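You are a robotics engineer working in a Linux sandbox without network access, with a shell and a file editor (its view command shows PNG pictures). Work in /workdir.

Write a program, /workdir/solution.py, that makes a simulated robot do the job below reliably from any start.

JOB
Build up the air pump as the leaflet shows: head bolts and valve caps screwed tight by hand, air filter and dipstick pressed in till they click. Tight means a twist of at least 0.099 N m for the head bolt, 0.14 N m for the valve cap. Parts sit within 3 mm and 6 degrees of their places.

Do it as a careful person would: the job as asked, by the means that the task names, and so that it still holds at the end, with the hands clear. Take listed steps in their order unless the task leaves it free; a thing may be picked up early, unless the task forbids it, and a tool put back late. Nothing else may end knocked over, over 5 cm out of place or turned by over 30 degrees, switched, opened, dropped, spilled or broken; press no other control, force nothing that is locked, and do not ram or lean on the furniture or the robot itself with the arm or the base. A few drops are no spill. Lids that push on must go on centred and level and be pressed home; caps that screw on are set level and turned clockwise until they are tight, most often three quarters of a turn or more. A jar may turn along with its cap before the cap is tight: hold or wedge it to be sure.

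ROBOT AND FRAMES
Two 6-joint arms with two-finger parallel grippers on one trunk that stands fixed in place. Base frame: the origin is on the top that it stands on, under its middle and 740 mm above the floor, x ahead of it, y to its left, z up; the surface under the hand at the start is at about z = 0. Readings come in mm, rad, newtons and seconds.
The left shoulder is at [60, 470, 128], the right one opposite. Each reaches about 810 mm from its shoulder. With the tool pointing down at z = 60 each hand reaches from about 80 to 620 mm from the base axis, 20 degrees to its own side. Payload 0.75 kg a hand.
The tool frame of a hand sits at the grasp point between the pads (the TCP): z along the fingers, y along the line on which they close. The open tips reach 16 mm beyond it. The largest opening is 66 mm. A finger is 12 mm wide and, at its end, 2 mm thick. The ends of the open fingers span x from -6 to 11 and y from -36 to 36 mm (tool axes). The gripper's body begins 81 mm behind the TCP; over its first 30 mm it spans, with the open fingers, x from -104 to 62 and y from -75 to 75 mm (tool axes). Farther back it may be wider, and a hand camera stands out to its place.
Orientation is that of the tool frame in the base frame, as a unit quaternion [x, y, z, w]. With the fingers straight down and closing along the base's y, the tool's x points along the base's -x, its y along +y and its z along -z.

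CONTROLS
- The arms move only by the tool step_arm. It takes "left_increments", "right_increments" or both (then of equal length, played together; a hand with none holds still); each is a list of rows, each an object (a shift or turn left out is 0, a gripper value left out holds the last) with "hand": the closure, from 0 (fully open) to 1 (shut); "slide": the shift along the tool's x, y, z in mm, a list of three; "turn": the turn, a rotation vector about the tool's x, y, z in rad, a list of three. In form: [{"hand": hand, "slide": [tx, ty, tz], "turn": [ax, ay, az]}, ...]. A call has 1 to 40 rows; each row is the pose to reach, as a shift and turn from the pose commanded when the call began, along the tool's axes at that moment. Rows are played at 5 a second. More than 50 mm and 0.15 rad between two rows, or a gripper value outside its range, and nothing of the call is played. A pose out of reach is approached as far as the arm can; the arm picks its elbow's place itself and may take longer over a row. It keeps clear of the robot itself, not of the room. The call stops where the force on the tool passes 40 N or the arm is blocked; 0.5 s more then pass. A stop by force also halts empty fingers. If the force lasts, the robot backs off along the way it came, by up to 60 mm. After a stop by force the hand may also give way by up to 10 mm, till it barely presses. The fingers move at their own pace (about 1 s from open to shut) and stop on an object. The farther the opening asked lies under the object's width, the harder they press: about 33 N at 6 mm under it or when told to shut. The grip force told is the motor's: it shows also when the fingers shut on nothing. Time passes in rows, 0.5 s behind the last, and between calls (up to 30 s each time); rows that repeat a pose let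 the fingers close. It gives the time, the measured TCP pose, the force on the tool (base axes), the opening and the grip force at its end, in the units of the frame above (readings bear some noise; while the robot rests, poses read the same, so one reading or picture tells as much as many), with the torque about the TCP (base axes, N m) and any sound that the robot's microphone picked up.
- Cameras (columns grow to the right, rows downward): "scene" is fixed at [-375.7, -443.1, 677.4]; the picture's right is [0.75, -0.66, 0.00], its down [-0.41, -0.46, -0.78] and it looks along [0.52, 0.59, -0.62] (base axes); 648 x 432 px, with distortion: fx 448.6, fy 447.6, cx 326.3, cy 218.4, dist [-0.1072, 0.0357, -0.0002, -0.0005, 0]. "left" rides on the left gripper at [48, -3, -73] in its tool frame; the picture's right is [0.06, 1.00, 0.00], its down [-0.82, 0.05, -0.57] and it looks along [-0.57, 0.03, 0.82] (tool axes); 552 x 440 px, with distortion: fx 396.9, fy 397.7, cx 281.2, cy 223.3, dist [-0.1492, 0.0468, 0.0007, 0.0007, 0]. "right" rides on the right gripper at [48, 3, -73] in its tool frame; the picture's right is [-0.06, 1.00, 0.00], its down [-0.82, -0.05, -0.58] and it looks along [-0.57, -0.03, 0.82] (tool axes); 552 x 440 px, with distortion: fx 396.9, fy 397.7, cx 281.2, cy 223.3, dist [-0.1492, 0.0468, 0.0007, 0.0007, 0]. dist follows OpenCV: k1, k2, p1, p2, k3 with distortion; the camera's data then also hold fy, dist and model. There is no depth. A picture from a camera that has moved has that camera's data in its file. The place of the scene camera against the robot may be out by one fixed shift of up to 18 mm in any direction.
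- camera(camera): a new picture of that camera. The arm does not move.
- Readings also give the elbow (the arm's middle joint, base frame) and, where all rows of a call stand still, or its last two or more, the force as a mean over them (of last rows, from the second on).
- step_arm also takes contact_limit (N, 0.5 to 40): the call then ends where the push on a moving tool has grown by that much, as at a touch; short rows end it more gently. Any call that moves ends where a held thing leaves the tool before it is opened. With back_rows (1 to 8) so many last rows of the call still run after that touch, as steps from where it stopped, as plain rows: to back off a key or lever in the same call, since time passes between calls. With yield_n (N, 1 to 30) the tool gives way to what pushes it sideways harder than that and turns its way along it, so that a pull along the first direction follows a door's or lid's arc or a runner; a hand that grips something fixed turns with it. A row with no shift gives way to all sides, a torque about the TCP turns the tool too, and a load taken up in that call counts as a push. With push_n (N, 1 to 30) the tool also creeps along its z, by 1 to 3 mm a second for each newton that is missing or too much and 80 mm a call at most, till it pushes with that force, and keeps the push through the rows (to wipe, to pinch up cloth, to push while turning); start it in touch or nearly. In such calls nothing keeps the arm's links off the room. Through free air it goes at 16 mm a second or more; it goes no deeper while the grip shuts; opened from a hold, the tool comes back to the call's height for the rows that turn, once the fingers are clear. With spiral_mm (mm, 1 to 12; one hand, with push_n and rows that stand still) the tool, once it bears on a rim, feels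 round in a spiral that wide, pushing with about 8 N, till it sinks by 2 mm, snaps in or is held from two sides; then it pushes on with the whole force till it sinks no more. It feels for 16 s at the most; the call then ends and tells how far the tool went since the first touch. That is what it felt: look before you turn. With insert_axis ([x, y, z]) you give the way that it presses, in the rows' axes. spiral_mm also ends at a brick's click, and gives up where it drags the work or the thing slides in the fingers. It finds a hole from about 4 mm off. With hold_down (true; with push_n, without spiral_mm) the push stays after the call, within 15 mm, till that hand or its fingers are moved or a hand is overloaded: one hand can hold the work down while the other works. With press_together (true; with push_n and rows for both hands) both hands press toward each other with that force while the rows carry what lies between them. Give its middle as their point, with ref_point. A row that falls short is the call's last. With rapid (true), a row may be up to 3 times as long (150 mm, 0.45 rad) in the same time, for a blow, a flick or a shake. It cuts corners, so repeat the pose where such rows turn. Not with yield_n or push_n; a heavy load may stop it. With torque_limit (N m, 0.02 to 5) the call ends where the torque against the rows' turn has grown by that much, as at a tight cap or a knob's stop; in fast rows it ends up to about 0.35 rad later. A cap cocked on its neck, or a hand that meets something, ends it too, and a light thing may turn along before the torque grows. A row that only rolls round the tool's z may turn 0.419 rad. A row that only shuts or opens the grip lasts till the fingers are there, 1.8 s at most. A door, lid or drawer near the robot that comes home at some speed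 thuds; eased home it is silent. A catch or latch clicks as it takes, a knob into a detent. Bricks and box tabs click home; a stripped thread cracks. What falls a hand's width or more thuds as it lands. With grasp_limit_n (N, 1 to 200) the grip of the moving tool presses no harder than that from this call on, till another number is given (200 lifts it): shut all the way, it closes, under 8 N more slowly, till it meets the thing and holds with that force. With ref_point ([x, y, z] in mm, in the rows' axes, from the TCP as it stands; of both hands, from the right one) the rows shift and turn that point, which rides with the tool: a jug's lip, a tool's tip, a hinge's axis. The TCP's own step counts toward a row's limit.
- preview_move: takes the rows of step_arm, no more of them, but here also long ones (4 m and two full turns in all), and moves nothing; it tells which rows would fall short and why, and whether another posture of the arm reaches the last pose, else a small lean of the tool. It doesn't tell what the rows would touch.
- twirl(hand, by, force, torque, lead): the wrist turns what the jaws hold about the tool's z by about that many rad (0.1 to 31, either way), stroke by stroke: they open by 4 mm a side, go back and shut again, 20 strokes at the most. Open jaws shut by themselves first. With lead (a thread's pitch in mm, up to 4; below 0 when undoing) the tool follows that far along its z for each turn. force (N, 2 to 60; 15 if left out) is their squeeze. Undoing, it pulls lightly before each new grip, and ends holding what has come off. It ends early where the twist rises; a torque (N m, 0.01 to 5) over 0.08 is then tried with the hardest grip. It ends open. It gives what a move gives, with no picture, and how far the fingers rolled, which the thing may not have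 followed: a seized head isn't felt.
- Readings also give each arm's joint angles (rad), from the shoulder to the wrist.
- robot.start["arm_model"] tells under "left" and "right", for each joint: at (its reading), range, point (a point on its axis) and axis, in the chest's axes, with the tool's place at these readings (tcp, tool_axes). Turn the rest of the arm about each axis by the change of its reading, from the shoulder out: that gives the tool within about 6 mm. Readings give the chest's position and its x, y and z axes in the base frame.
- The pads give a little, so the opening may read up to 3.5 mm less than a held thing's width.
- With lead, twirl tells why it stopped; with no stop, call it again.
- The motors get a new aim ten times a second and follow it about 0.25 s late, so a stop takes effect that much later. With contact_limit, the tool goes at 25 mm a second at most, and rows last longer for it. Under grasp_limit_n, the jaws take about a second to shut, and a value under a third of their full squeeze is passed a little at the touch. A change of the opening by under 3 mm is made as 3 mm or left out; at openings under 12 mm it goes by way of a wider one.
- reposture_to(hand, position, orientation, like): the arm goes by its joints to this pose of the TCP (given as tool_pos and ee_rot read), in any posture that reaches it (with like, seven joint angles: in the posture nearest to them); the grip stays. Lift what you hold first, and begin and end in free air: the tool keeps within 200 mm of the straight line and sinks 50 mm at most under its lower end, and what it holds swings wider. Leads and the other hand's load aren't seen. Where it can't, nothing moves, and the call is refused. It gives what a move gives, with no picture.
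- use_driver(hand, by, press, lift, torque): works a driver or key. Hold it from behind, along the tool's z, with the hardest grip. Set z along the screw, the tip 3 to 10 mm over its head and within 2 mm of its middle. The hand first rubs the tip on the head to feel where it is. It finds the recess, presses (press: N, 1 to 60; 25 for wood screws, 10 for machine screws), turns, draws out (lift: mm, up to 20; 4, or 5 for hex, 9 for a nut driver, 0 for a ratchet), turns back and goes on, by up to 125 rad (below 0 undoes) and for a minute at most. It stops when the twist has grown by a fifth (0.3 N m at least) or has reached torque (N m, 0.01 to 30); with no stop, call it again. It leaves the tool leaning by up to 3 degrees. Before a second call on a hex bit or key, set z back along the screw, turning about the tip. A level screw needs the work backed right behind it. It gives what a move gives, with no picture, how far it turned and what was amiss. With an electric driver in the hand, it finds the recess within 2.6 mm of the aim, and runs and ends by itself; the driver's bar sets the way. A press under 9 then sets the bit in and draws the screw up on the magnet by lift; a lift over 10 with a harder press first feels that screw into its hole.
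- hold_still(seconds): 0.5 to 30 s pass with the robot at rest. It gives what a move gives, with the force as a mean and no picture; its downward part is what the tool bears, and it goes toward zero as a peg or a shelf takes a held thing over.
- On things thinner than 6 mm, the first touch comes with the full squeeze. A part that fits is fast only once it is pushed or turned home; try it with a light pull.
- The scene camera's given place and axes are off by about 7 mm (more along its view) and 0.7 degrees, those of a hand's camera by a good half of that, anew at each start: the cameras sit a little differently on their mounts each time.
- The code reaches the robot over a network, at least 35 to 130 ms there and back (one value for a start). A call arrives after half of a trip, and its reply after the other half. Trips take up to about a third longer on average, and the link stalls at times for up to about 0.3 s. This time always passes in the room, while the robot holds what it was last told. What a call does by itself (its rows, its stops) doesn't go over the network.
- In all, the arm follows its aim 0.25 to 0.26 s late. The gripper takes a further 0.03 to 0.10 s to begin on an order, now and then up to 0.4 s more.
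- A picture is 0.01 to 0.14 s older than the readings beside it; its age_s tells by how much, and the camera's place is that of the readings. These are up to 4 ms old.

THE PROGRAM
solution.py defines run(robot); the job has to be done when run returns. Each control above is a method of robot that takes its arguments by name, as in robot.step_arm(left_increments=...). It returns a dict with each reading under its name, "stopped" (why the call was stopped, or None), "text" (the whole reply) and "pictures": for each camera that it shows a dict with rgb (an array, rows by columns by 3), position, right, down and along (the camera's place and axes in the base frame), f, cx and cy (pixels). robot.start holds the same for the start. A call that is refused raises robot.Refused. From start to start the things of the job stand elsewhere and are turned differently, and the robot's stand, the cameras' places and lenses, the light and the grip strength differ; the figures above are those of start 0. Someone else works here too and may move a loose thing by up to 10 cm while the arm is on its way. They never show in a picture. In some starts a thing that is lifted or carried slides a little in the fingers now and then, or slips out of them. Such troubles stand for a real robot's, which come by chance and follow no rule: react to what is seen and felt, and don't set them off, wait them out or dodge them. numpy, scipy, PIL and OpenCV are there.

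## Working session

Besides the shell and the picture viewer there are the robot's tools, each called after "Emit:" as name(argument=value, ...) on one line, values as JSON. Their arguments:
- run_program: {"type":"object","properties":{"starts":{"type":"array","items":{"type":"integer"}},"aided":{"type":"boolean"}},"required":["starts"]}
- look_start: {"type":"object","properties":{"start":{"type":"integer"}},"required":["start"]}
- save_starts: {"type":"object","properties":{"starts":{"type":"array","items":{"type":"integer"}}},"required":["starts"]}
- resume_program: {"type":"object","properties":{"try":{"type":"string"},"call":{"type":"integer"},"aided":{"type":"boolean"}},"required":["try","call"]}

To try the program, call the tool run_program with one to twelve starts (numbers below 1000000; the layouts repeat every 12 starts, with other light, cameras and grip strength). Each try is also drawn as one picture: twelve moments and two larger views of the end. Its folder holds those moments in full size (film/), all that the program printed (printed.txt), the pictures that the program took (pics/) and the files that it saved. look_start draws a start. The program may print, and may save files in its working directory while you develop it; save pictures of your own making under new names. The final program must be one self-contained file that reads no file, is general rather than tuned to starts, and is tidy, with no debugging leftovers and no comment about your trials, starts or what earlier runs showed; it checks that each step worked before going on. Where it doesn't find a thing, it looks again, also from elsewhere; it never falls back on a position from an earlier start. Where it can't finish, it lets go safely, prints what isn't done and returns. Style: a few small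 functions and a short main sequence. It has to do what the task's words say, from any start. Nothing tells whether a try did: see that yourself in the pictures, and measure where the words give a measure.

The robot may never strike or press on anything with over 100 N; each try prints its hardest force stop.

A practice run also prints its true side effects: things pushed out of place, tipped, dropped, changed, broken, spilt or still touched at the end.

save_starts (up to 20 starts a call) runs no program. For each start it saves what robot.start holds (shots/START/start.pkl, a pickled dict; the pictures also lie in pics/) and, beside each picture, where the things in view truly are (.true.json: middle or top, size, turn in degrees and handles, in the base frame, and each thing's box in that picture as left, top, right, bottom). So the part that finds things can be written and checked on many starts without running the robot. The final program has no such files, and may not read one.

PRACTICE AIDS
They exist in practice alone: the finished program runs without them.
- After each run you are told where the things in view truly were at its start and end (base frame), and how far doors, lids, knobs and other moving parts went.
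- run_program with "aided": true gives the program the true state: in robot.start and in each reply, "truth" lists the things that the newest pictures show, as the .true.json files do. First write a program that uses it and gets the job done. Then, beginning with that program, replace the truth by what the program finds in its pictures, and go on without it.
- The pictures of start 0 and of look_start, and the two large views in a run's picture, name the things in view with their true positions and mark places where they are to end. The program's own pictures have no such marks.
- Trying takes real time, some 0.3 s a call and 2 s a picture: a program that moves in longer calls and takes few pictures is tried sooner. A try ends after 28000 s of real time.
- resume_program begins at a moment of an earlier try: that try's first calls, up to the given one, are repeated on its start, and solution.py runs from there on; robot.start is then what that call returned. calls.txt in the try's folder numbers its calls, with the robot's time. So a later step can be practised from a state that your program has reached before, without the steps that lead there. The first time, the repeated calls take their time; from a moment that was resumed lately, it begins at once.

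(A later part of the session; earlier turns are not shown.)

```bash
cd /workdir; wc -l src/*.py; cat src/a_geometry.py src/b_belief.py
```

```text
  257 src/a_geometry.py
  322 src/b_belief.py
  258 src/c_arm.py
   92 src/d_find.py
  182 src/e_look.py
  182 src/f_handle.py
  193 src/g_job.py
 1486 total
"""Builds up the air pump of the leaflet with two soft arms.

The hand cameras match the edges of the parts' shapes. One Kalman filter
holds the places of all parts together with the errors of both arms and
cameras, so that a held part can be steered against the very hole it goes in.
Lengths are in mm; poses are 4 x 4 matrices.
"""
import collections
import copy
import functools
import itertools

import cv2
import numpy as np
from scipy.spatial import ConvexHull
from scipy.spatial.transform import Rotation

inv, norm = np.linalg.inv, np.linalg.norm
UP = np.array([0., 0., 1.])


class Trouble(Exception):
    """A step did not work out."""


# ---------------------------------------------------------------- geometry

def shift(x=0., y=0., z=0.):
    T = np.eye(4)
    T[:3, 3] = x, y, z
    return T


def twist(d):
    """The pose made of a shift d[:3] and a rotation vector d[3:]."""
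    T = shift(*d[:3])
    T[:3, :3] = cv2.Rodrigues(np.array(d[3:], float))[0]
    return T


def untwist(T):
    return np.r_[T[:3, 3], Rotation.from_matrix(T[:3, :3]).as_rotvec()]


def turn(x=0., y=0., z=0.):
    """A rotation vector in degrees, as a pose."""
    return twist(np.radians([0, 0, 0, x, y, z]))


def carry(T, points):
    return np.asarray(points) @ T[:3, :3].T + T[:3, 3]


def adjoint(T):
    R, p = T[:3, :3], T[:3, 3]
    return np.block([[R, np.cross(p, R.T).T], [np.zeros((3, 3)), R]])


def heading(v):
    return np.degrees(np.arctan2(v[1], v[0]))


def angle(a, b):
    return np.degrees(np.arccos(np.clip(a @ b / norm(a) / norm(b), -1, 1)))


def hand_pose(point, yaw, lean=0., roll=0.):
    """Fingers down, the camera facing yaw; lean swings the fingers that way too."""
    return shift(*point) @ turn(z=yaw) @ turn(y=180 - lean) @ turn(x=roll)


# ------------------------------------------------------------------ shapes
# An edge sample is (point, tangent, radius). With a radius it stands for the
# outline of a cylinder about that line, wherever it is seen from.

def ring(r, z, x=0., y=0., n=24):
    a = (np.arange(n) + .5) * 2 * np.pi / n
    return np.c_[x + r * np.cos(a), y + r * np.sin(a), z + 0 * a, -np.sin(a), np.cos(a), 0 * a, 0 * a]


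def line(a, b, n=8, radius=0.):
    a, b = np.array(a, float), np.array(b, float)
    t = (np.arange(n)[:, None] + .5) / n
    return np.c_[a + (b - a) * t, np.tile((b - a) / norm(b - a), (n, 1)), np.full(n, radius)]


def wall(r, z0, z1, x=0., y=0., n=6):
    return np.vstack([line((x, y, z0), (x, y, z1), n, s * r) for s in (-1, 1)])


def loop(corners, z, n=10, trim=.1):
    p = np.c_[np.array(corners, float), np.full(len(corners), z)]
    return np.vstack([line(a + trim * (b - a), b + trim * (a - b), n) for a, b in zip(p, np.roll(p, -1, 0))])


def carry_edges(T, edges):
    return np.c_[carry(T, edges[:, :3]), edges[:, 3:6] @ T[:3, :3].T, edges[:, 6]]


def rect(x0, x1, y0, y1):
    return [(x0, y0), (x1, y0), (x1, y1), (x0, y1)]


def polygon(r, n=16, x=0., y=0.):
    return [(x + r * np.cos(a), y + r * np.sin(a)) for a in np.arange(n) * 2 * np.pi / n]


def prism(corners, z0, z1):
    return np.array([(x, y, z) for x, y in corners for z in (z0, z1)], float)


def rod(r, z0, z1, x=0., y=0.):
    return prism(polygon(r, 16, x, y), z0, z1)


class Shape:
    """Edges to match, convex lumps that hide things or are in the way, and the edges that mark its turn."""

    def __init__(self, edges, lumps, marks=()):
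        self.edges, self.marks = (np.vstack([np.zeros((0, 7)), *parts]) for parts in ([*edges, *marks], marks))
        self.lumps = lumps
        hulls = [ConvexHull(v) for v in lumps]
        self.planes = [np.unique(hull.equations.round(4), axis=0) for hull in hulls]
        ribs = [hull.points[list(rib)] for hull in hulls
                for rib in {rib for face in hull.simplices for rib in itertools.combinations(sorted(face), 2)}]
        points = [np.linspace(a, b, int(norm(b - a) / 7) + 2) for a, b in ribs] + [lump.mean(0) for lump in lumps]
        self.cloud = np.unique(np.vstack(points).round(1), axis=0)
        self.low, self.high = self.cloud.min(0), self.cloud.max(0)
        self.middle = (self.low + self.high) / 2
        self.radius = norm(self.cloud - self.middle, axis=1).max()

    def hides(self, eye, points):
        hidden = np.zeros(len(points), bool)
        for planes in self.planes:
            rate = (points - eye) @ planes[:, :3].T
            t = -(planes[:, :3] @ eye + planes[:, 3] + .3) / np.where(rate == 0, 1e-9, rate)
            hidden |= np.where(rate < 0, t, 0).max(1).clip(0) < np.where(rate >= 0, t, 1).min(1).clip(max=1)
        return hidden

    def distance(self, points):
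        return np.min([(points @ p[:, :3].T + p[:, 3]).max(1) for p in self.planes], axis=0)

    def gap(self, other, T, enough):
        """The room between this shape and another one at T, if it is less than enough."""
        if norm(carry(T, other.middle) - self.middle) < self.radius + other.radius + enough:
            for a, points in ((self, carry(T, other.cloud)), (other, carry(inv(T), self.cloud))):
                points = points[((points > a.low - enough) & (points < a.high + enough)).all(1)]
                enough = a.distance(points).min(initial=enough)
        return enough


DECK, PIN_Z, BARREL_TOP, HEAD_TOP, SEAT_TOP = 58, 82, 108, 128, 136
BOLT_HOLES = [(22, 22), (-22, -22), (-22, 22), (22, -22)]
SEATS = [(0, 48), (0, -48)]
FILLER = (-47, 0, 37)
ALONG_Y = turn(x=-90)


def crankcase_shape():
    eye, pulley = shift(z=PIN_Z) @ ALONG_Y, shift(z=38.2) @ ALONG_Y
    deck, plate = rect(-33, 33, -37, 37), rect(-61.7, 45.4, -61.9, 61.9)
    edges = [ring(3.95, 57, x, y, 14) for x, y in BOLT_HOLES]
    edges += [ring(5.3, 14.5, x, y, 12) for x in (-51.3, 35.3) for y in (-51, 51)]
    edges += [ring(15.8, 57), loop(deck, DECK, 14), loop(plate, 7, 16, .05),
              ring(11.1, 37.1, -47, n=20), ring(4.8, 37.1, -47, n=12),
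              carry_edges(eye, np.vstack([ring(8.4, -5.9, n=16), ring(8.4, 5.9, n=16), wall(8.4, -5, 5, n=3)])),
              carry_edges(pulley, np.vstack([ring(26.8, 47.9, n=28), ring(26.8, 63, n=28)]))]
    lumps = [prism(deck, 0, 56.8), prism(rect(-36, 36, -44, 42), 0, 40), prism(plate, 0, 7), rod(11.1, 0, 37.1, -47),
             carry(eye, rod(8.4, -5.9, 5.9)), prism(rect(-7, 7, -5, 5), 50, 75), carry(pulley, rod(26.8, 47.9, 63))]
    return Shape(edges, lumps)


def piston_shape():
    a = (np.arange(16) + .5) * np.pi / 8
    x, z = 6.3 * np.cos(a), 16.9 + 6.3 * np.sin(a)
    holes = [np.c_[x, s * np.sqrt(18 ** 2 - x * x), z, -np.sin(a), 0 * a, np.cos(a), 0 * a] for s in (-1, 1)]
    return Shape([ring(16.8, 34, n=32), ring(18, 32.4, n=32), ring(18, .7, n=32), wall(18, 1, 32, n=8)],
                 [rod(18, .7, 32.4)], holes)


def barrel_shape():
    side = rect(-28.9, 28.9, -28.9, 28.9)
    edges = [ring(4.25, 49, x, y, 14) for x, y in BOLT_HOLES]
    edges += [ring(21.4, 50, n=32), ring(18, 49, n=32), loop(side, 49.9, 12), loop(side, .5, 12)]
    return Shape(edges, [prism(side, 0, 48.8)], [ring(1.5, 56, x, n=10) for x in (-24, 24)])


def head_shape():
    side = [(29, -29), (29, 29), (8.8, 61.4), (-8.8, 61.4), (-29, 29), (-29, -29), (-8.8, -61.4), (8.8, -61.4)]
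    edges = [ring(4.2, 19.2, x, y, 14) for x, y in BOLT_HOLES]
    edges += [ring(r, 28, x, y, 20) for x, y in SEATS for r in (10.1, 7.7)]
    edges += [ring(6.9, 19.8, n=20), loop(side, 19.8, 8), loop(side, .3, 5)]
    collar = np.stack([polygon(7.9, 8), polygon(10.3, 8)], axis=1)
    walls = [prism(np.vstack([collar[k - 1], collar[k]]) + seat, 0, 28) for seat in SEATS for k in range(8)]
    return Shape(edges, [prism(side, 0, 19)] + walls)


def bolt_shape():
    head = polygon(7.5, 6)
    edges = [loop(head, 103.9, 4), loop(head, 83.5, 4), wall(3.5, 2, 83, n=20), ring(3.2, .3, n=12)]
    edges += [line((x, y, 85), (x, y, 103), 5) for x, y in head]
    return Shape(edges, [prism(head, 83.5, 103.9), rod(3.5, 0, 84)])


def leaflet_shape():
    face = np.array([(0, -210, 0), (0, 210, 0), (134, 210, 265), (134, -210, 265)])
    return Shape([line(a, b, 30) for a, b in zip(face, np.roll(face, -1, 0))],
                 [np.vstack([face, face[:2] + (193, 0, 0)]) * (1, 1.07, 1)])


def finger_shape(opening):
    edges, lumps = [], []
    for s in (-1, 1):
        def at(x, y, z):
            return np.array([x, s * (opening / 2 + y), z])
        front, back, nail = at(8.6, 0, 16), at(-1.3, -.1, 15.7), at(8.6, 1.5, 16)
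        heel, knuckle = at(-14.3, 3.5, -20), at(15.7, 17.5, -20)
        edges += [line(.85 * front + .15 * back, .1 * front + .9 * back, 6),
                  line(.94 * back + .06 * heel, 1.2 * heel - .2 * back, 12),
                  line(.9 * nail + .1 * knuckle, .2 * nail + .8 * knuckle, 12)]
        middle = [heel, knuckle, at(15.7, 3.5, -20), at(-14.3, 17.5, -20)]
        lumps += [np.array([front, back, nail, at(-1.3, 1.5, 15.7)] + middle),
                  np.array(middle + [at(x, y, z) for x in (-23, 22) for y in (6, 38) for z in (-42, -70)])]
    return Shape(edges, lumps)


@functools.lru_cache(None)
def gripper_shape(opening):
    body = [prism(rect(-22, 22, -75, 75), -111, -81), prism(rect(20, 62, -10, 10), -100, -70),
            prism(rect(-104, -25, -22, 22), -165, -100), prism(polygon(33, 8), -240, -100)]
    return Shape([], finger_shape(opening).lumps + body)


SHAPES = {
    'crankcase': crankcase_shape(),
    'piston': piston_shape(),
    'piston pin': Shape([ring(4, z, n=12) for z in (-15, 15)] + [ring(4.87, z, n=16) for z in (-14.2, 14.2)]
                        + [wall(4.87, -14, 14, n=14)], [rod(4.87, -14.3, 14.3)]),
    'barrel': barrel_shape(),
    'head': head_shape(),
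    'head bolt': bolt_shape(),
    'valve': Shape([ring(6.35, 14, n=28), ring(7.5, 12.5), ring(7.5, 1.3), wall(7.05, 5, 9, n=3)],
                   [rod(7.5, 11.5, 12.5), rod(7.05, 1, 13), rod(7.5, 1.3, 3)]),
    'valve spring': Shape([ring(7.25, 15), ring(5.4, 15), ring(7.25, .2), wall(7.1, 0, 14)], [rod(7.25, 0, 14.5)]),
    'valve cap': Shape([ring(13.5, 22, n=32), ring(15, 20, n=32), ring(15, 2, n=32), wall(15, 2, 19, n=8)],
                       [rod(15, 2, 20)]),
    'air filter': Shape([ring(r, z, n=32) for r, z in ((19.9, 60), (21.9, 57.1), (21.9, 55.7), (20.7, 41.4), (21.9, 38.2))]
                        + [wall(8.6, 16, 32)],
                        [rod(21.9, 55.7, 57.1), rod(20.4, 41, 59), rod(21.9, 38.2, 41), rod(8.6, 0, 38)]),
    'dipstick': Shape([ring(8.15, 43), ring(10.1, 39.4), ring(10.1, 27.7), wall(10.1, 28, 38)],
                      [rod(10.1, 27.7, 39.4), rod(8.5, 39, 42), rod(2, 0, 28)]),
    'mast': Shape([], [rod(46, 0, 52), rod(38, 0, 110), carry(shift(z=100) @ turn(y=-21), prism(polygon(25, 8), 0, 400))]),
    'leaflet': leaflet_shape(),
    'unseen': Shape([], [np.array([(x, y, z) for x, z in ((0, 0), (134, 270), (200, 0)) for y in (-310, 310)])]),
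    'rack': Shape([], [prism(rect(-16, 16, -22, 22), 0, 28)]),
    'cradle': Shape([], [prism(rect(-12, 12, -7, 7), 0, 15.5), prism(rect(-9, 9, -7, 7), 0, 18.5)]),
}


# ------------------------------------------------------------------ belief

class Belief:
    """A Kalman filter over a tree of frames; each frame has six error terms."""

    def __init__(self):
        self.frames, self.cov = [], np.zeros((0, 0))

    def add(self, frame):
        self.frames.append(frame)
        self.cov = np.pad(self.cov, (0, 6))
        return slice(len(self.cov) - 6, len(self.cov))

    def accept(self, change, cov):
        for frame in self.frames:
            frame.correct(change[frame.slot])
        self.cov = (cov + cov.T) / 2


def spread(mm, degrees):
    return np.r_[np.broadcast_to(mm, 3), np.radians(np.broadcast_to(degrees, 3))]


def level_spread(T, mm, degrees):
    """The same for a thing at T that can only slide and turn on a level top."""
    return np.sqrt(spread((mm, mm, .1), (.05, .05, degrees)) ** 2 @ np.kron(np.eye(2), T[:3, :3] ** 2))


class Frame:
    """An uncertain pose on a parent frame, or on the bench; it may have a shape."""

    def __init__(self, belief, parent=None, pose=np.eye(4), sigma=np.zeros(6), name=None):
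        self.belief, self.slot = belief, belief.add(self)
        self.name, self.shape = name, SHAPES.get(name)
        self.put(parent, pose, sigma)

    def put(self, parent, pose, sigma):
        self.parent, self.local = parent, pose
        self.fade(0, sigma)

    def fade(self, keep, sigma):
        """Keeps a share of what is known about this frame, and fills up with sigma."""
        cov = self.belief.cov
        cov[self.slot] *= keep
        cov[:, self.slot] *= keep
        self.loosen(np.sqrt(1 - keep ** 2) * sigma)

    def loosen(self, sigma):
        self.belief.cov[self.slot, self.slot] += np.diag(sigma ** 2)

    def correct(self, change):
        if change.any():
            self.local = self.local @ twist(change)

    def link(self, base, change):
        T = base @ self.local @ twist(change)
        return T, adjoint(T)

    def locate(self, change):
        """The pose under a change of the errors, and its rates by all the errors."""
        base, rates = self.parent.locate(change) if self.parent else (np.eye(4), np.zeros((6, len(change))))
        T, rates[:, self.slot] = self.link(base, change[self.slot])
        return T, rates

    @property
    def pose(self):
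        return (self.parent.pose if self.parent else np.eye(4)) @ self.local


class Joints(Frame):
    """The six joints of an arm; their errors are offsets of the angles read."""
    USED = [0, 1, 3, 4, 5, 6]

    def __init__(self, belief, base, model, tcp):
        self.rest, self.limits = np.array(model['at'])[self.USED], np.array(model['range'])[self.USED]
        self.points = np.array(model['point'])[self.USED] + np.subtract(tcp, model['tcp'])
        self.axes = np.array(model['axis'])[self.USED]
        self.axes /= norm(self.axes, axis=1, keepdims=True)
        self.end = shift(*tcp)
        self.end[:3, :3] = Rotation.from_matrix(np.transpose(model['tool_axes'])).as_matrix()
        self.read, self.offsets = self.rest.copy(), np.zeros(6)
        super().__init__(belief, base, self.end, np.radians([.7, .7, .7, 2.5, 2, 3.5]))

    def forward(self, q):
        T, rates = np.eye(4), np.zeros((6, 6))
        for j, (point, axis) in enumerate(zip(self.points, self.axes)):
            rates[3:, j], rates[:3, j] = T[:3, :3] @ axis, carry(T, point)
            step = twist(np.r_[0, 0, 0, axis * (q[j] - self.rest[j])])
            step[:3, 3] = point - step[:3, :3] @ point
            T = T @ step
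        rates[:3] = np.cross(rates[:3].T, rates[3:].T).T
        return T @ self.end, rates

    def inverse(self, T, q):
        """The angles near q that give the pose, or None."""
        for _ in range(40):
            now, rates = self.forward(q)
            step = np.linalg.lstsq(rates, adjoint(now) @ untwist(inv(now) @ T), rcond=None)[0]
            q = q + step / max(1, np.abs(step).max() / .4)
            if np.abs(step).max() < 1e-5:
                return q
        return None

    def correct(self, change):
        self.offsets = self.offsets + change
        self.local = self.forward(self.read + self.offsets)[0]

    def link(self, base, change):
        T, rates = self.forward(self.read + self.offsets + change)
        return base @ T, adjoint(base) @ rates


# ---------------------------------------------------------------- pictures

class Picture:
    """A camera picture with its lens and its colour gradients."""
    BINS = 12

    def __init__(self, data):
        self.rgb = data['rgb']
        self.size = np.array(self.rgb.shape[1::-1])
        self.focus = np.array([data['f'], data.get('fy', data['f'])])
        self.centre = np.array([data['cx'], data['cy']])
        self.dist = np.array(data.get('dist', np.zeros(5)), float)
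        self.read_pose = shift(*data['position'])
        self.read_pose[:3, :3] = Rotation.from_matrix(np.c_[data['right'], data['down'], data['along']]).as_matrix()
        r, g, b = cv2.split(16 * np.sqrt(self.rgb.astype(np.float32) + 8))
        tones = cv2.GaussianBlur(cv2.merge([(r + g + b) / 3, 1.5 * (r - g), .6 * (r + g - 2 * b)]), (0, 0), .8)
        self.gx, self.gy = cv2.Sobel(tones, -1, 1, 0) / 8, cv2.Sobel(tones, -1, 0, 1) / 8

    def project(self, points):
        k, x = self.dist, points[:, :2] / points[:, 2:].clip(1)
        r2 = (x ** 2).sum(1, keepdims=True).clip(max=2)
        bent = x * (1 + k[0] * r2 + k[1] * r2 ** 2) + 2 * x.prod(1, keepdims=True) * k[2:4] + (r2 + 2 * x ** 2) * k[3:1:-1]
        return bent * self.focus + self.centre

    def rays(self, pixels):
        x = (np.reshape(pixels, (-1, 1, 2)) - self.centre) / self.focus
        x = cv2.undistortPoints(x, np.eye(3), self.dist).reshape(-1, 2)
        return np.c_[x, np.ones(len(x))] / np.hypot(1, norm(x, axis=1, keepdims=True))

    def inside(self, points, pixels, margin=4):
        return (points[:, 2] > 20) & (pixels > margin).all(1) & (pixels < self.size - 1 - margin).all(1)

    def outline(self, edges):
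        """Edges in the camera's frame as points in space, pixels and pixel normals."""
        points, tangent, radius = edges[:, :3], edges[:, 3:6], edges[:, 6:]
        side = np.cross(tangent, points)
        reach = norm(side, axis=1, keepdims=True) + 1e-9
        k = (radius / reach).clip(-.99, .99)
        points = points + radius * (side * np.sqrt(1 - k * k) + np.cross(tangent, side) * k) / reach
        pixels = self.project(points)
        along = self.project(points + .1 * tangent) - pixels
        return points, pixels, along[:, ::-1] * [1, -1] / (norm(along, axis=1, keepdims=True) + 1e-9)

    def edges_near(self, pixels, normals, reach):
        """How far along each normal the likeliest edge lies, and how clear it is (0 to 1)."""
        s = np.arange(-reach - .5, reach + .6, .5)
        nx, ny = normals[:, :1, None], normals[:, 1:, None]
        gx = gy = 0
        for aside in (-1, 0, 1):
            at = (pixels + aside * normals[:, ::-1] * [1, -1])[:, None] + s[:, None] * normals[:, None]
            gx = gx + cv2.remap(self.gx, at.astype(np.float32), None, cv2.INTER_LINEAR) / 3
            gy = gy + cv2.remap(self.gy, at.astype(np.float32), None, cv2.INTER_LINEAR) / 3
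        across = norm(gx * nx + gy * ny, axis=2)
        clean = (across - norm(gx * ny - gy * nx, axis=2)).clip(0)[:, 1:-1]
        clean *= (across[:, 1:-1] >= across[:, :-2]) & (across[:, 1:-1] > across[:, 2:])
        i, j = np.arange(len(pixels)), (np.sqrt(clean) * np.exp(-1.4 * (s[1:-1] / reach) ** 2)).argmax(1)
        a, b, c = across[i, j], across[i, j + 1], across[i, j + 2]
        offset = s[j + 1] + .25 * ((a - c) / (a - 2 * b + c).clip(max=-1e-6)).clip(-1, 1)
        return offset, clean[i, j] ** 2 / (clean[i, j] ** 2 + 2.5 ** 2)

    def edge_maps(self):
        """For each direction, how clear an edge passes close by each pixel."""
        g = [norm(self.gx * float(np.cos(a)) + self.gy * float(np.sin(a)), axis=2)
             for a in np.arange(self.BINS) * np.pi / self.BINS]
        clean = [(g[k] - g[k - self.BINS // 2]).clip(0) for k in range(self.BINS)]
        return [cv2.GaussianBlur(cv2.dilate(c / (c + 4), np.ones((3, 3))), (0, 0), 1.2) for c in clean]

    def colours(self, pixels):
        return cv2.remap(self.rgb, pixels[:, None].astype(np.float32), None, cv2.INTER_LINEAR)[:, 0].T.astype(float)

    def green(self, pixels):
        """Whether there is much green among these pixels."""
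        r, g, b = self.colours(pixels)
        return np.mean(g > 1.1 * np.maximum(r, b) + 5) > .15

    def yellowness(self, pixels):
        r, _, b = np.median(self.colours(pixels), axis=1)
        return (r - b) / (r + b + 20)

    def slide(self, pixels, normals, reach):
        """The match of an outline for each shift of up to reach pixels."""
        score = np.zeros((2 * reach + 1, 2 * reach + 1), np.float32)
        bins = np.round(np.arctan2(normals[:, 1], normals[:, 0]) / np.pi * self.BINS).astype(int) % self.BINS
        for k, (u, v) in zip(bins, pixels.round().astype(int) - reach):
            patch = self.edge_maps[k][max(v, 0):max(v + 2 * reach + 1, 0), max(u, 0):max(u + 2 * reach + 1, 0)]
            score[max(-v, 0):, max(-u, 0):][:patch.shape[0], :patch.shape[1]] += patch - .15
        return score / len(pixels) + .15


class View:
    """A picture just taken by a camera frame, with the things that may show in it."""

    def __init__(self, picture, camera, things):
        self.picture, self.camera, self.things, self.belief = picture, camera, things, camera.belief

    def relative(self, thing, change):
        """The thing's pose in the camera's frame, and its rates there."""
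        (eye, eye_rates), (T, rates) = self.camera.locate(change), thing.locate(change)
        return inv(eye) @ T, adjoint(inv(eye)) @ (rates - eye_rates)

    def seen(self, thing, T, points, pixels):
        """Which points of a thing at T are in the picture and hidden by nothing."""
        ok = self.picture.inside(points, pixels)
        to_camera = inv(self.camera.pose)
        for other in [thing] + [t for t in self.things if t is not thing]:
            place = T if other is thing else to_camera @ other.pose
            middle = carry(place, other.shape.middle)
            t = (points @ middle / (points ** 2).sum(1)).clip(0, 1)
            near = ok & (norm(points * t[:, None] - middle, axis=1) < other.shape.radius)
            if near.any():
                ok[near] = ~other.shape.hides(inv(place)[:3, 3], carry(inv(place), points[near]))
        return ok

    def shown(self, thing, T, edges=None):
        edges = thing.shape.edges if edges is None else edges
        points, pixels, normals = self.picture.outline(carry_edges(T, edges))
        ok = self.seen(thing, T, points, pixels)
        return edges[ok], points[ok], pixels[ok], normals[ok]

    def shows(self, thing):
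        """Whether the picture holds most of the side of the thing that faces the camera."""
        T = inv(self.camera.pose) @ thing.pose
        points = self.picture.outline(carry_edges(T, thing.shape.edges))[0]
        return len(self.shown(thing, T)[0]) > .7 * (~thing.shape.hides(inv(T)[:3, 3], carry(inv(T), points))).sum()

    def clarity(self, thing, T):
        """How clearly the thing's marks show where they would be if it stood at T (0 to 1)."""
        _, _, pixels, normals = self.shown(thing, inv(self.camera.pose) @ T, thing.shape.marks)
        if len(pixels) < 10:
            return 0.
        offset, clear = self.picture.edges_near(pixels, normals, 3)
        return np.mean(clear * np.exp(-(offset / 2) ** 2))

    def pixel_rates(self, points, pixels):
        rates = np.stack([self.picture.project(points + .01 * e) - pixels for e in np.eye(3)], axis=2) / .01
        return np.concatenate([rates, np.cross(points[:, None], rates)], axis=2)

    def solve(self, thing, change, edges, goals, weights, scale, rounds):
        """The change of the errors that brings these edges onto their goals."""
        cov = self.belief.cov
        for _ in range(rounds):
            T, rates = self.relative(thing, change)
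            points, pixels, normals = self.picture.outline(carry_edges(T, edges))
            J = np.einsum('ni,nij->nj', normals, self.pixel_rates(points, pixels))
            miss = ((goals - pixels) * normals).sum(1)
            w = weights / (1 + (miss / scale) ** 2) ** 2 / max(1.5, scale) ** 2
            H = J.T @ (w[:, None] * J)
            gain = cov @ rates.T @ inv(np.eye(6) + H @ rates @ cov @ rates.T)
            change = gain @ (J.T @ (w * miss) + H @ rates @ change)
        return change, cov - gain @ H @ rates @ cov

    def starts(self, thing, count):
        """Changes of the errors to begin a fit from, after a search as wide as the doubt."""
        zero = np.zeros(len(self.belief.cov))
        T, rates = self.relative(thing, zero)
        edges, points, pixels, _ = self.shown(thing, T)
        if len(edges) < 12:
            return []
        doubt, J = rates @ self.belief.cov @ rates.T, self.pixel_rates(points, pixels)
        width = np.sqrt(np.einsum('nij,jk,nik->n', J, doubt, J).mean())
        if width < 1.5:
            return [zero]
        drift = J.mean(0) @ doubt @ J.mean(0).T + np.eye(2)
        bend = np.sqrt(np.einsum('nij,jk,nik->n', J - J.mean(0), doubt, J - J.mean(0)).mean())
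        reach = int(min(3.5 * np.sqrt(drift.diagonal().max()) + 2, 120))
        grid = np.stack(np.meshgrid(*[np.arange(-reach, reach + 1)] * 2), axis=2)
        penalty = .006 * np.einsum('uvi,ij,uvj->uv', grid, inv(drift), grid)
        edges, found = edges[::len(edges) // 130 + 1], []
        centre = self.picture.outline(carry_edges(T, edges))[1].mean(0)
        draws = np.random.default_rng(0).multivariate_normal(np.zeros(6), doubt, int(min(4 * bend ** 2, 150)) + 1,
                                                             check_valid='ignore')
        for draw in np.vstack([np.zeros(6), 1.2 * draws]):
            _, pixels, normals = self.picture.outline(carry_edges(twist(draw) @ T, edges))
            pixels += centre - pixels.mean(0)
            score = self.picture.slide(pixels, normals, reach) - penalty
            found.append((score.max(), pixels + grid.reshape(-1, 2)[score.argmax()]))
        found.sort(key=lambda f: -f[0])
        return [self.solve(thing, zero, edges, goals, np.full(len(edges), 1e4), 300, 4)[0] for _, goals in found[:count]]

    def refine(self, thing, change):
        """Fits the thing's edges; gives the match (0 to 1), the change and its covariance."""
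        for reach in (6, 4, 3, 2, 2):
            edges, _, pixels, normals = self.shown(thing, self.relative(thing, change)[0])
            if len(edges) < 12:
                return 0., change, None
            offset, clear = self.picture.edges_near(pixels, normals, reach)
            change, cov = self.solve(thing, change, edges, pixels + offset[:, None] * normals, clear, reach / 2, 2)
        return float(np.mean(clear * np.exp(-(offset / 1.3) ** 2))), change, cov

    def fit(self, thing, count=3):
        fits = [self.refine(thing, change) for change in self.starts(thing, count)]
        return max(fits, key=lambda f: f[0], default=(0., None, None))

    def track(self, thing, least=.4, jump=None):
        """Takes the thing's fit into the belief if it matches; it may have jumped by (frame, sigma)."""
        match, change, cov = self.fit(thing)
        if jump:
            before = self.belief.cov.copy()
            jump[0].loosen(jump[1])
            far = self.fit(thing, 6)
            self.belief.cov = before
            if far[0] > match + .05:
                match, change, cov = far
        if match >= least:
            self.belief.accept(change, cov)
        self.match = match
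        return match >= least
```

```bash
cd /workdir; cat src/c_arm.py src/d_find.py
```

```text
# -------------------------------------------------------------------- arms

def blend(a, b, t):
    """The pose a share t of the way from a to b."""
    T = a @ twist(t * untwist(inv(a) @ b))
    T[:3, 3] = (1 - t) * a[:3, 3] + t * b[:3, 3]
    return T


def facing(T):
    return heading(T[:3, 1]) - 90


class Arm:
    """An arm with its hand camera. It is given true poses, and turns them into the robot's own."""
    WANDER, MARGINS = spread(.4, .15), np.array([.1, .1, .22, .1, .08, .12])

    def __init__(self, bench, side):
        self.bench, self.side, self.sign = bench, side, 1 if side == 'left' else -1
        self.held, self.source, self.snapped = None, None, False
        start, belief = bench.robot.start, bench.belief
        picture = Picture(start['pictures'][side])
        self.base = Frame(belief, sigma=spread((4, 4, 1.5), (.15, .15, 0)))
        self.joints = Joints(belief, self.base, start['arm_model'][side], start[side + '_tool_pos'])
        self.tool = Frame(belief, self.joints, sigma=self.WANDER)
        self.mount = inv(self.joints.end) @ picture.read_pose
        self.camera = Frame(belief, self.tool, self.mount, spread((3.5, 3.5, 7), .45))
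        self.fingers, self.grip = Frame(belief, self.tool), Frame(belief, self.tool)
        self.note(start)
        self.aim = self.sent = self.read
        self.way, self.widest = np.zeros(6), self.opening
        self.view(picture).track(self.fingers)

    def note(self, reply):
        T = shift(*reply[self.side + '_tool_pos'])
        T[:3, :3] = Rotation.from_quat(reply[self.side + '_ee_rot']).as_matrix()
        self.opening = reply[self.side + '_opening']
        self.snapped |= any(sound in reply.get('text', '').partition('heard')[2] for sound in ('snap', 'click'))
        self.force, self.moment = np.array(reply[self.side + '_ft_force']), np.array(reply[self.side + '_moment'])
        self.follow(T, np.array(reply[self.side + '_joint angles'])[Joints.USED])

    def follow(self, read, near):
        q = self.joints.inverse(read, near)
        q = near if q is None else q
        keep = np.exp(-norm(q - self.joints.read) / .5)
        self.read, self.joints.read = read, q
        self.joints.correct(0)
        self.tool.local = twist(keep * untwist(self.tool.local))
        self.tool.fade(keep, self.WANDER)

    def view(self, picture):
        self.fingers.shape = finger_shape(self.opening)
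        return View(picture, self.camera, self.bench.things + [self.fingers])

    def look(self):
        picture = Picture(self.bench.robot.camera(camera=self.side)['pictures'][self.side])
        self.follow(picture.read_pose @ inv(self.mount), self.joints.read)
        return self.view(picture)

    def viewpoint(self, point, yaw, lean, distance):
        """The tool pose from which the point shows just clear of the fingertips."""
        T = hand_pose((0, 0, 0), yaw, lean)
        return shift(*(point - carry(T @ self.mount, distance * np.array([0, -.2, .98])))) @ T

    def rows(self, aims, opening=None):
        hand = {} if opening is None else {'hand': float(np.clip(1 - opening / self.widest, 0, 1))}
        steps = [untwist(inv(self.sent) @ T) for T in aims]
        for last, step in zip(steps, steps[1:]):
            if norm(step[3:] - last[3:]) > np.pi:
                step[3:] *= 1 - 2 * np.pi / norm(step[3:])
        return {self.side + '_increments': [dict(slide=d[:3].tolist(), turn=d[3:].tolist(), **hand) for d in steps]}

    def lead(self, aims):
        """The poses to send: shoulder and elbow are led by what their friction holds back."""
        q, poses = self.joints.inverse(self.aim, self.joints.read), []
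        for T in aims:
            last, q = q, self.joints.inverse(T, q)
            if q is None:
                raise Trouble(f'the {self.side} arm is at the end of its reach')
            self.way = (self.way + (q - last) / np.radians(.06)).clip(-1, 1)
            friction = np.radians([0, norm((T[:3, 3] - self.joints.points[0])[:2]) / 720, .35, 0, .15, 0])
            poses.append(self.joints.forward(q + self.way * friction)[0])
        return poses

    def play(self, aims, opening=None, **options):
        poses = self.lead(aims)
        reply = self.bench.robot.step_arm(**self.rows(poses, opening), **options)
        self.note(reply)
        done = not reply['stopped'] and 'out of reach' not in reply['text']
        self.aim, self.sent, self.way = (aims[-1], poses[-1], self.way) if done else (self.read, self.read, 0 * self.way)
        return done

    def settle(self):
        """Takes the pose reached as the one aimed at, which cancels sag and drift."""
        self.aim, self.sent = self.read, self.read @ inv(self.aim) @ self.sent

    def relax(self):
        self.play([self.read])

    def open(self, opening, force=200):
        self.play([self.aim] * 2, opening, grasp_limit_n=force)

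    def nudge(self, move, about=np.zeros(3), pace=1., **options):
        """Shifts the aim by move[:3] and turns it by move[3:] about a point, both in base axes."""
        pivot, move = shift(*(about + self.aim[:3, 3] - self.tool.pose[:3, 3])), np.pad(move, (0, 6 - len(move)))
        count = int(min(max(norm(move[:3]) / pace, norm(move[3:]) / .05), 39)) + 1
        return self.play([pivot @ twist(move * (k + 1) / count) @ inv(pivot) @ self.aim for k in range(count)], **options)

    def roll(self, degrees, pace=23., **options):
        count = int(abs(degrees) / pace) + 1
        return self.play([self.aim @ turn(z=degrees * (k + 1) / count) for k in range(count)], **options)

    def swing(self, T):
        """Where the arm points for T, and how far from there the hand is turned."""
        ahead = heading(T[:3, 3] * (1, 1, 0) - self.joints.points[0])
        return np.array([ahead, (facing(T) - ahead + 180) % 360 - 180])

    def between(self, a, b):
        """Poses that lead gently from a to b."""
        yaws = self.swing(a).sum(), self.swing(b).sum()
        flat = [shift(*T[:3, 3]) @ turn(z=-yaw) @ shift(*-T[:3, 3]) @ T for T, yaw in zip((a, b), yaws)]
        spin = abs(yaws[1] - yaws[0]) + np.degrees(norm(untwist(inv(flat[0]) @ flat[1])[3:]))
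        count = int(max(norm(b[:3, 3] - a[:3, 3]) / 22, spin / 4.5)) + 2
        poses = []
        for t in (1 - np.cos(np.linspace(0, np.pi, count + 1)[1:])) / 2:
            T = blend(*flat, t)
            T[:3, :3] = turn(z=yaws[0] + t * (yaws[1] - yaws[0]))[:3, :3] @ T[:3, :3]
            poses.append(T)
        return poses

    def angles(self, T):
        """The joint readings that put the tool truly at T, or None if it is out of reach."""
        joints = self.joints
        waist, roll = joints.rest[::5] + joints.axes[::5, 2] * np.radians(self.swing(T) - self.swing(joints.end))
        q = joints.inverse(inv(self.base.pose) @ T, np.array([waist, .3, 1.2, 0, 1.6, roll]))
        if q is None or (np.abs(q - joints.offsets - joints.limits.mean(1)) > np.ptp(joints.limits, axis=1) / 2 - self.MARGINS).any():
            return None
        return q - joints.offsets

    def aims(self, poses):
        """What to command for these true poses, or None if one is out of reach."""
        angles = [self.angles(T) for T in poses]
        if any(q is None for q in angles):
            return None
        return [self.joints.forward(q)[0] for q in angles]

    def allows(self, poses):
        aims = self.aims(poses)
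        if aims is None:
            return False
        return 'every row' in self.bench.robot.preview_move(**self.rows(aims[::-(len(aims) // 30 + 1)][::-1]))['text']

    def room(self, T, opening, without=(), enough=15.):
        """How much room the hand and its load have at T."""
        room = self.bench.room(gripper_shape(round(opening)), T, (self.held, *without), enough)
        if self.held:
            room = self.bench.room(self.held.shape, T @ inv(self.tool.pose) @ self.held.pose, (self.held, *without), room)
        return room

    def route(self, goal, opening):
        """The poses of a way to the goal that keeps clear: straight if it can, else over the top."""
        start, opening = self.tool.pose, max(opening, self.opening)
        ends = [(self.room(T, opening), T[:3, 3]) for T in (start, goal)]
        best = None
        for height, detour in itertools.chain([(0, 0)], itertools.product((110, 160, 210, 260, 300), (0, .5))):
            stops = [start] + [shift(z=max(height - T[2, 3], 0)) @ T for T in (start, goal)] + [goal]
            if detour:
                middle = self.between(*stops[1:3])
                middle = middle[len(middle) // 2]
                stops.insert(2, shift(detour * (150 - middle[0, 3])) @ middle)
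            poses = [T for a, b in zip(stops, stops[1:]) if not np.allclose(a, b) for T in self.between(a, b)] or [goal]
            slack = min(self.room(T, opening) - min(13, *(room - 2 + norm(T[:3, 3] - end) / 8 for room, end in ends))
                        for T in poses[1::2] + [goal])
            if slack > (best[0] if best else -8) and self.allows(poses):
                best = slack, poses
                if slack >= 0:
                    break
        if best is None:
            raise Trouble(f'the {self.side} hand finds no clear way')
        return best[1]

    def travel(self, goal, opening=None):
        self.settle()
        aims = self.aims(self.route(goal, opening or 0))
        for first in range(0, len(aims), 22):
            if not self.play(aims[first:first + 22], opening):
                raise Trouble(f'the {self.side} hand was stopped on its way')

    def reaches(self, T):
        """Whether the robot would go to T from above."""
        return self.allows(self.between(self.tool.pose, shift(z=max(190 - T[2, 3], 0)) @ T)[::-5][::-1] + [T])

    def align(self, frame, goal, within=.8):
        """Brings a frame on the tool to a goal close by, in free air."""
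        self.settle()
        for _ in range(6):
            move = np.r_[(goal - frame.pose)[:3, 3], untwist(goal @ inv(frame.pose))[3:]]
            if norm(move[:3]) < within and norm(move[3:]) < within / 65:
                break
            self.nudge(.7 * move, frame.pose[:3, 3], pace=3)

    def feed(self, frame, goal, axis=-UP, step=3., push=7., longest=10.):
        """Steers a frame on the tool along the axis to its goal; gives how far short it was held up."""
        self.settle()
        for _ in range(80):
            now = frame.pose
            miss = goal[:3, 3] - now[:3, 3]
            ahead = miss @ axis
            aside = miss - ahead * axis
            if ahead < .3:
                break
            if (self.aim - self.read)[:3, 3] @ axis > push:
                self.relax()
                break
            stride = min(np.clip(ahead / 2.5, step, longest), ahead + .2)
            move = np.r_[.6 * (aside - aside.clip(-.25, .25)) + stride * axis, .4 * untwist(goal @ inv(now))[3:]]
            if not self.nudge(move, now[:3, 3], pace=max(stride, step) / 2.5):
                break
        return ahead

    def back_off(self, distance, axis=UP):
        """Moves along the axis by the distance, or as far as the arm reaches."""
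        while distance > 10 and self.angles(shift(*distance * axis) @ self.tool.pose) is None:
            distance -= 5
        self.nudge(distance * axis, pace=6)


class Bench:
    """All that is known of the robot and of the things on the bench."""

    def __init__(self, robot):
        self.robot, self.belief, self.things, self.ruled_out = robot, Belief(), [], []
        self.add('mast', shift())
        self.add('unseen', shift(255))
        self.pump = self.add('crankcase', shift(z=-1000))
        self.arms = [Arm(self, 'right'), Arm(self, 'left')]

    def add(self, name, pose, sigma=np.zeros(6), parent=None):
        self.things.append(Frame(self.belief, parent, pose, sigma, name))
        return self.things[-1]

    def forget(self, part):
        self.things = [thing for thing in self.things if part not in (thing, thing.parent)]

    def all(self, *names):
        return [thing for thing in self.things if thing.name in names]

    def nearest_first(self, thing):
        return sorted(self.arms, key=lambda arm: -arm.sign * thing.pose[1, 3])

    def room(self, shape, T, without, enough):
        back = inv(T)
        for thing in self.things:
            if thing not in without:
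                enough = shape.gap(thing.shape, back @ thing.pose, enough)
        return enough


# ----------------------------------------------------------------- finding

def spins(T, step=15, span=360):
    """The pose turned about the upright through its origin, step by step."""
    return [shift(*T[:3, 3]) @ turn(z=a) @ shift(*-T[:3, 3]) @ T for a in np.arange(0, span, step) - span // 2 // step * step]


Kind = collections.namedtuple('Kind', 'count rests holder', defaults=[None])
KINDS = {
    'barrel': Kind(1, spins(shift(), 10, 90)),
    'head': Kind(1, spins(shift(), 6, 180)),
    'piston': Kind(1, [shift()]),
    'air filter': Kind(1, [shift(z=20)], 'rack'),
    'valve cap': Kind(2, [shift()]),
    'valve spring': Kind(2, [shift()]),
    'head bolt': Kind(4, spins(shift(z=5), 20, 60), 'rack'),
    'piston pin': Kind(1, spins(shift(z=20.8) @ ALONG_Y, 15, 180), 'cradle'),
    'dipstick': Kind(1, [shift(z=4)], 'rack'),
    'valve': Kind(2, [shift()]),
}


def from_above(view, size=640, focus=380):
    """The picture as it would be if the camera looked straight down."""
    eye = view.camera.pose
    cx, cy = size / 2 - focus * eye[:2, 2] / eye[2, 2] * (-1, 1)
    u, v = np.meshgrid(np.arange(size) - cx, np.arange(size) - cy)
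    pixels = view.picture.project(np.c_[u.ravel(), -v.ravel(), np.full(u.size, -focus)] @ eye[:3, :3])
    rgb = cv2.remap(view.picture.rgb, pixels.reshape(size, size, 2).astype(np.float32), None, cv2.INTER_CUBIC)
    return Picture(dict(rgb=rgb, f=focus, cx=cx, cy=cy, position=eye[:3, 3], right=(1, 0, 0), down=(0, -1, 0), along=-UP))


def guesses(plan, shape, rests, count):
    """Poses that a part may have, from the outline of its top in a picture from above."""
    eye, half, scores, depths = plan.read_pose, plan.size[0] // 2, [], []
    for rest in rests:
        T = inv(eye) @ shift(*eye[:2, 3]) @ rest
        edges = carry_edges(T, shape.edges)
        points, pixels, normals = plan.outline(edges[np.abs(edges[:, 5]) < .5])
        top = ~shape.hides(inv(T)[:3, 3], carry(inv(T), points))
        depths.append(np.median(points[top, 2]))
        top &= points[:, 2] < depths[-1] + 8
        some = np.flatnonzero(top)[::top.sum() // 100 + 1]
        scores.append(plan.slide(pixels[some] - plan.centre + half, normals[some], half))
    best, which = np.max(scores, axis=0), np.argmax(scores, axis=0)
    v, u = np.nonzero((best == cv2.dilate(best, np.ones((15, 15)))) & (best > .3))
    places = (np.c_[u, v] - plan.centre) / plan.focus * (1, -1) * np.array(depths)[which[v, u], None] + eye[:2, 3]
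    return [shift(*places[k]) @ rests[which[v[k], u[k]]] for k in np.argsort(-best[v, u])[:count]]


class Snapshot(View):
    """A view kept for later, with its camera taken as exact and with its guesses for the wanted parts."""

    def __init__(self, view, wanted):
        belief, plan, fingers = Belief(), from_above(view), view.things[-1]
        super().__init__(view.picture, Frame(belief, None, view.camera.pose), [])
        self.probe, self.fingers = Frame(belief), Frame(belief, None, fingers.pose)
        self.fingers.shape = fingers.shape
        self.guesses = {name: guesses(plan, SHAPES[name], rests, 10) for name, rests in wanted.items()}

    def judge(self, name, T, things):
        """The match and the fitted pose of a guess, or None if too much of it is hidden."""
        self.probe.shape, self.things = SHAPES[name], things + [self.fingers]
        self.probe.put(None, T, level_spread(T, 3, 4))
        match, change, _ = self.fit(self.probe, 1) if self.shows(self.probe) else (0, None, None)
        if not match:
            return None
        T = self.probe.locate(change)[0]
        pixels = self.picture.project(carry(inv(self.camera.pose) @ T, SHAPES[name].cloud))
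        return match * (self.picture.green(pixels) == (name == 'valve spring')), T


def is_free(bench, name, T):
    return bench.room(SHAPES[name], T, bench.all('rack', 'cradle', 'unseen'), 0) > -3


def candidates(bench, views, name):
    """The (score, pose) of all that looks like the part in these views, the best first."""
    found, tried = [], []
    for view in views:
        for T in view.guesses[name]:
            if any(norm(T[:2, 3] - other[:2, 3]) < 6 for other in tried) or not is_free(bench, name, T):
                continue
            first = view.judge(name, T, bench.things)
            if first and first[0] > .4:
                fits = [first] + list(filter(None, (v.judge(name, first[1], bench.things) for v in views if v is not view)))
                doubt = sum(.1 for other, place in bench.ruled_out if other == name and norm(place - T[:2, 3]) < 12)
                found.append(((sum(match for match, _ in fits) + .3) / (len(fits) + 1) - doubt, first[1]))
                tried += [T, first[1]]
    return sorted(found, key=lambda f: -f[0])
```

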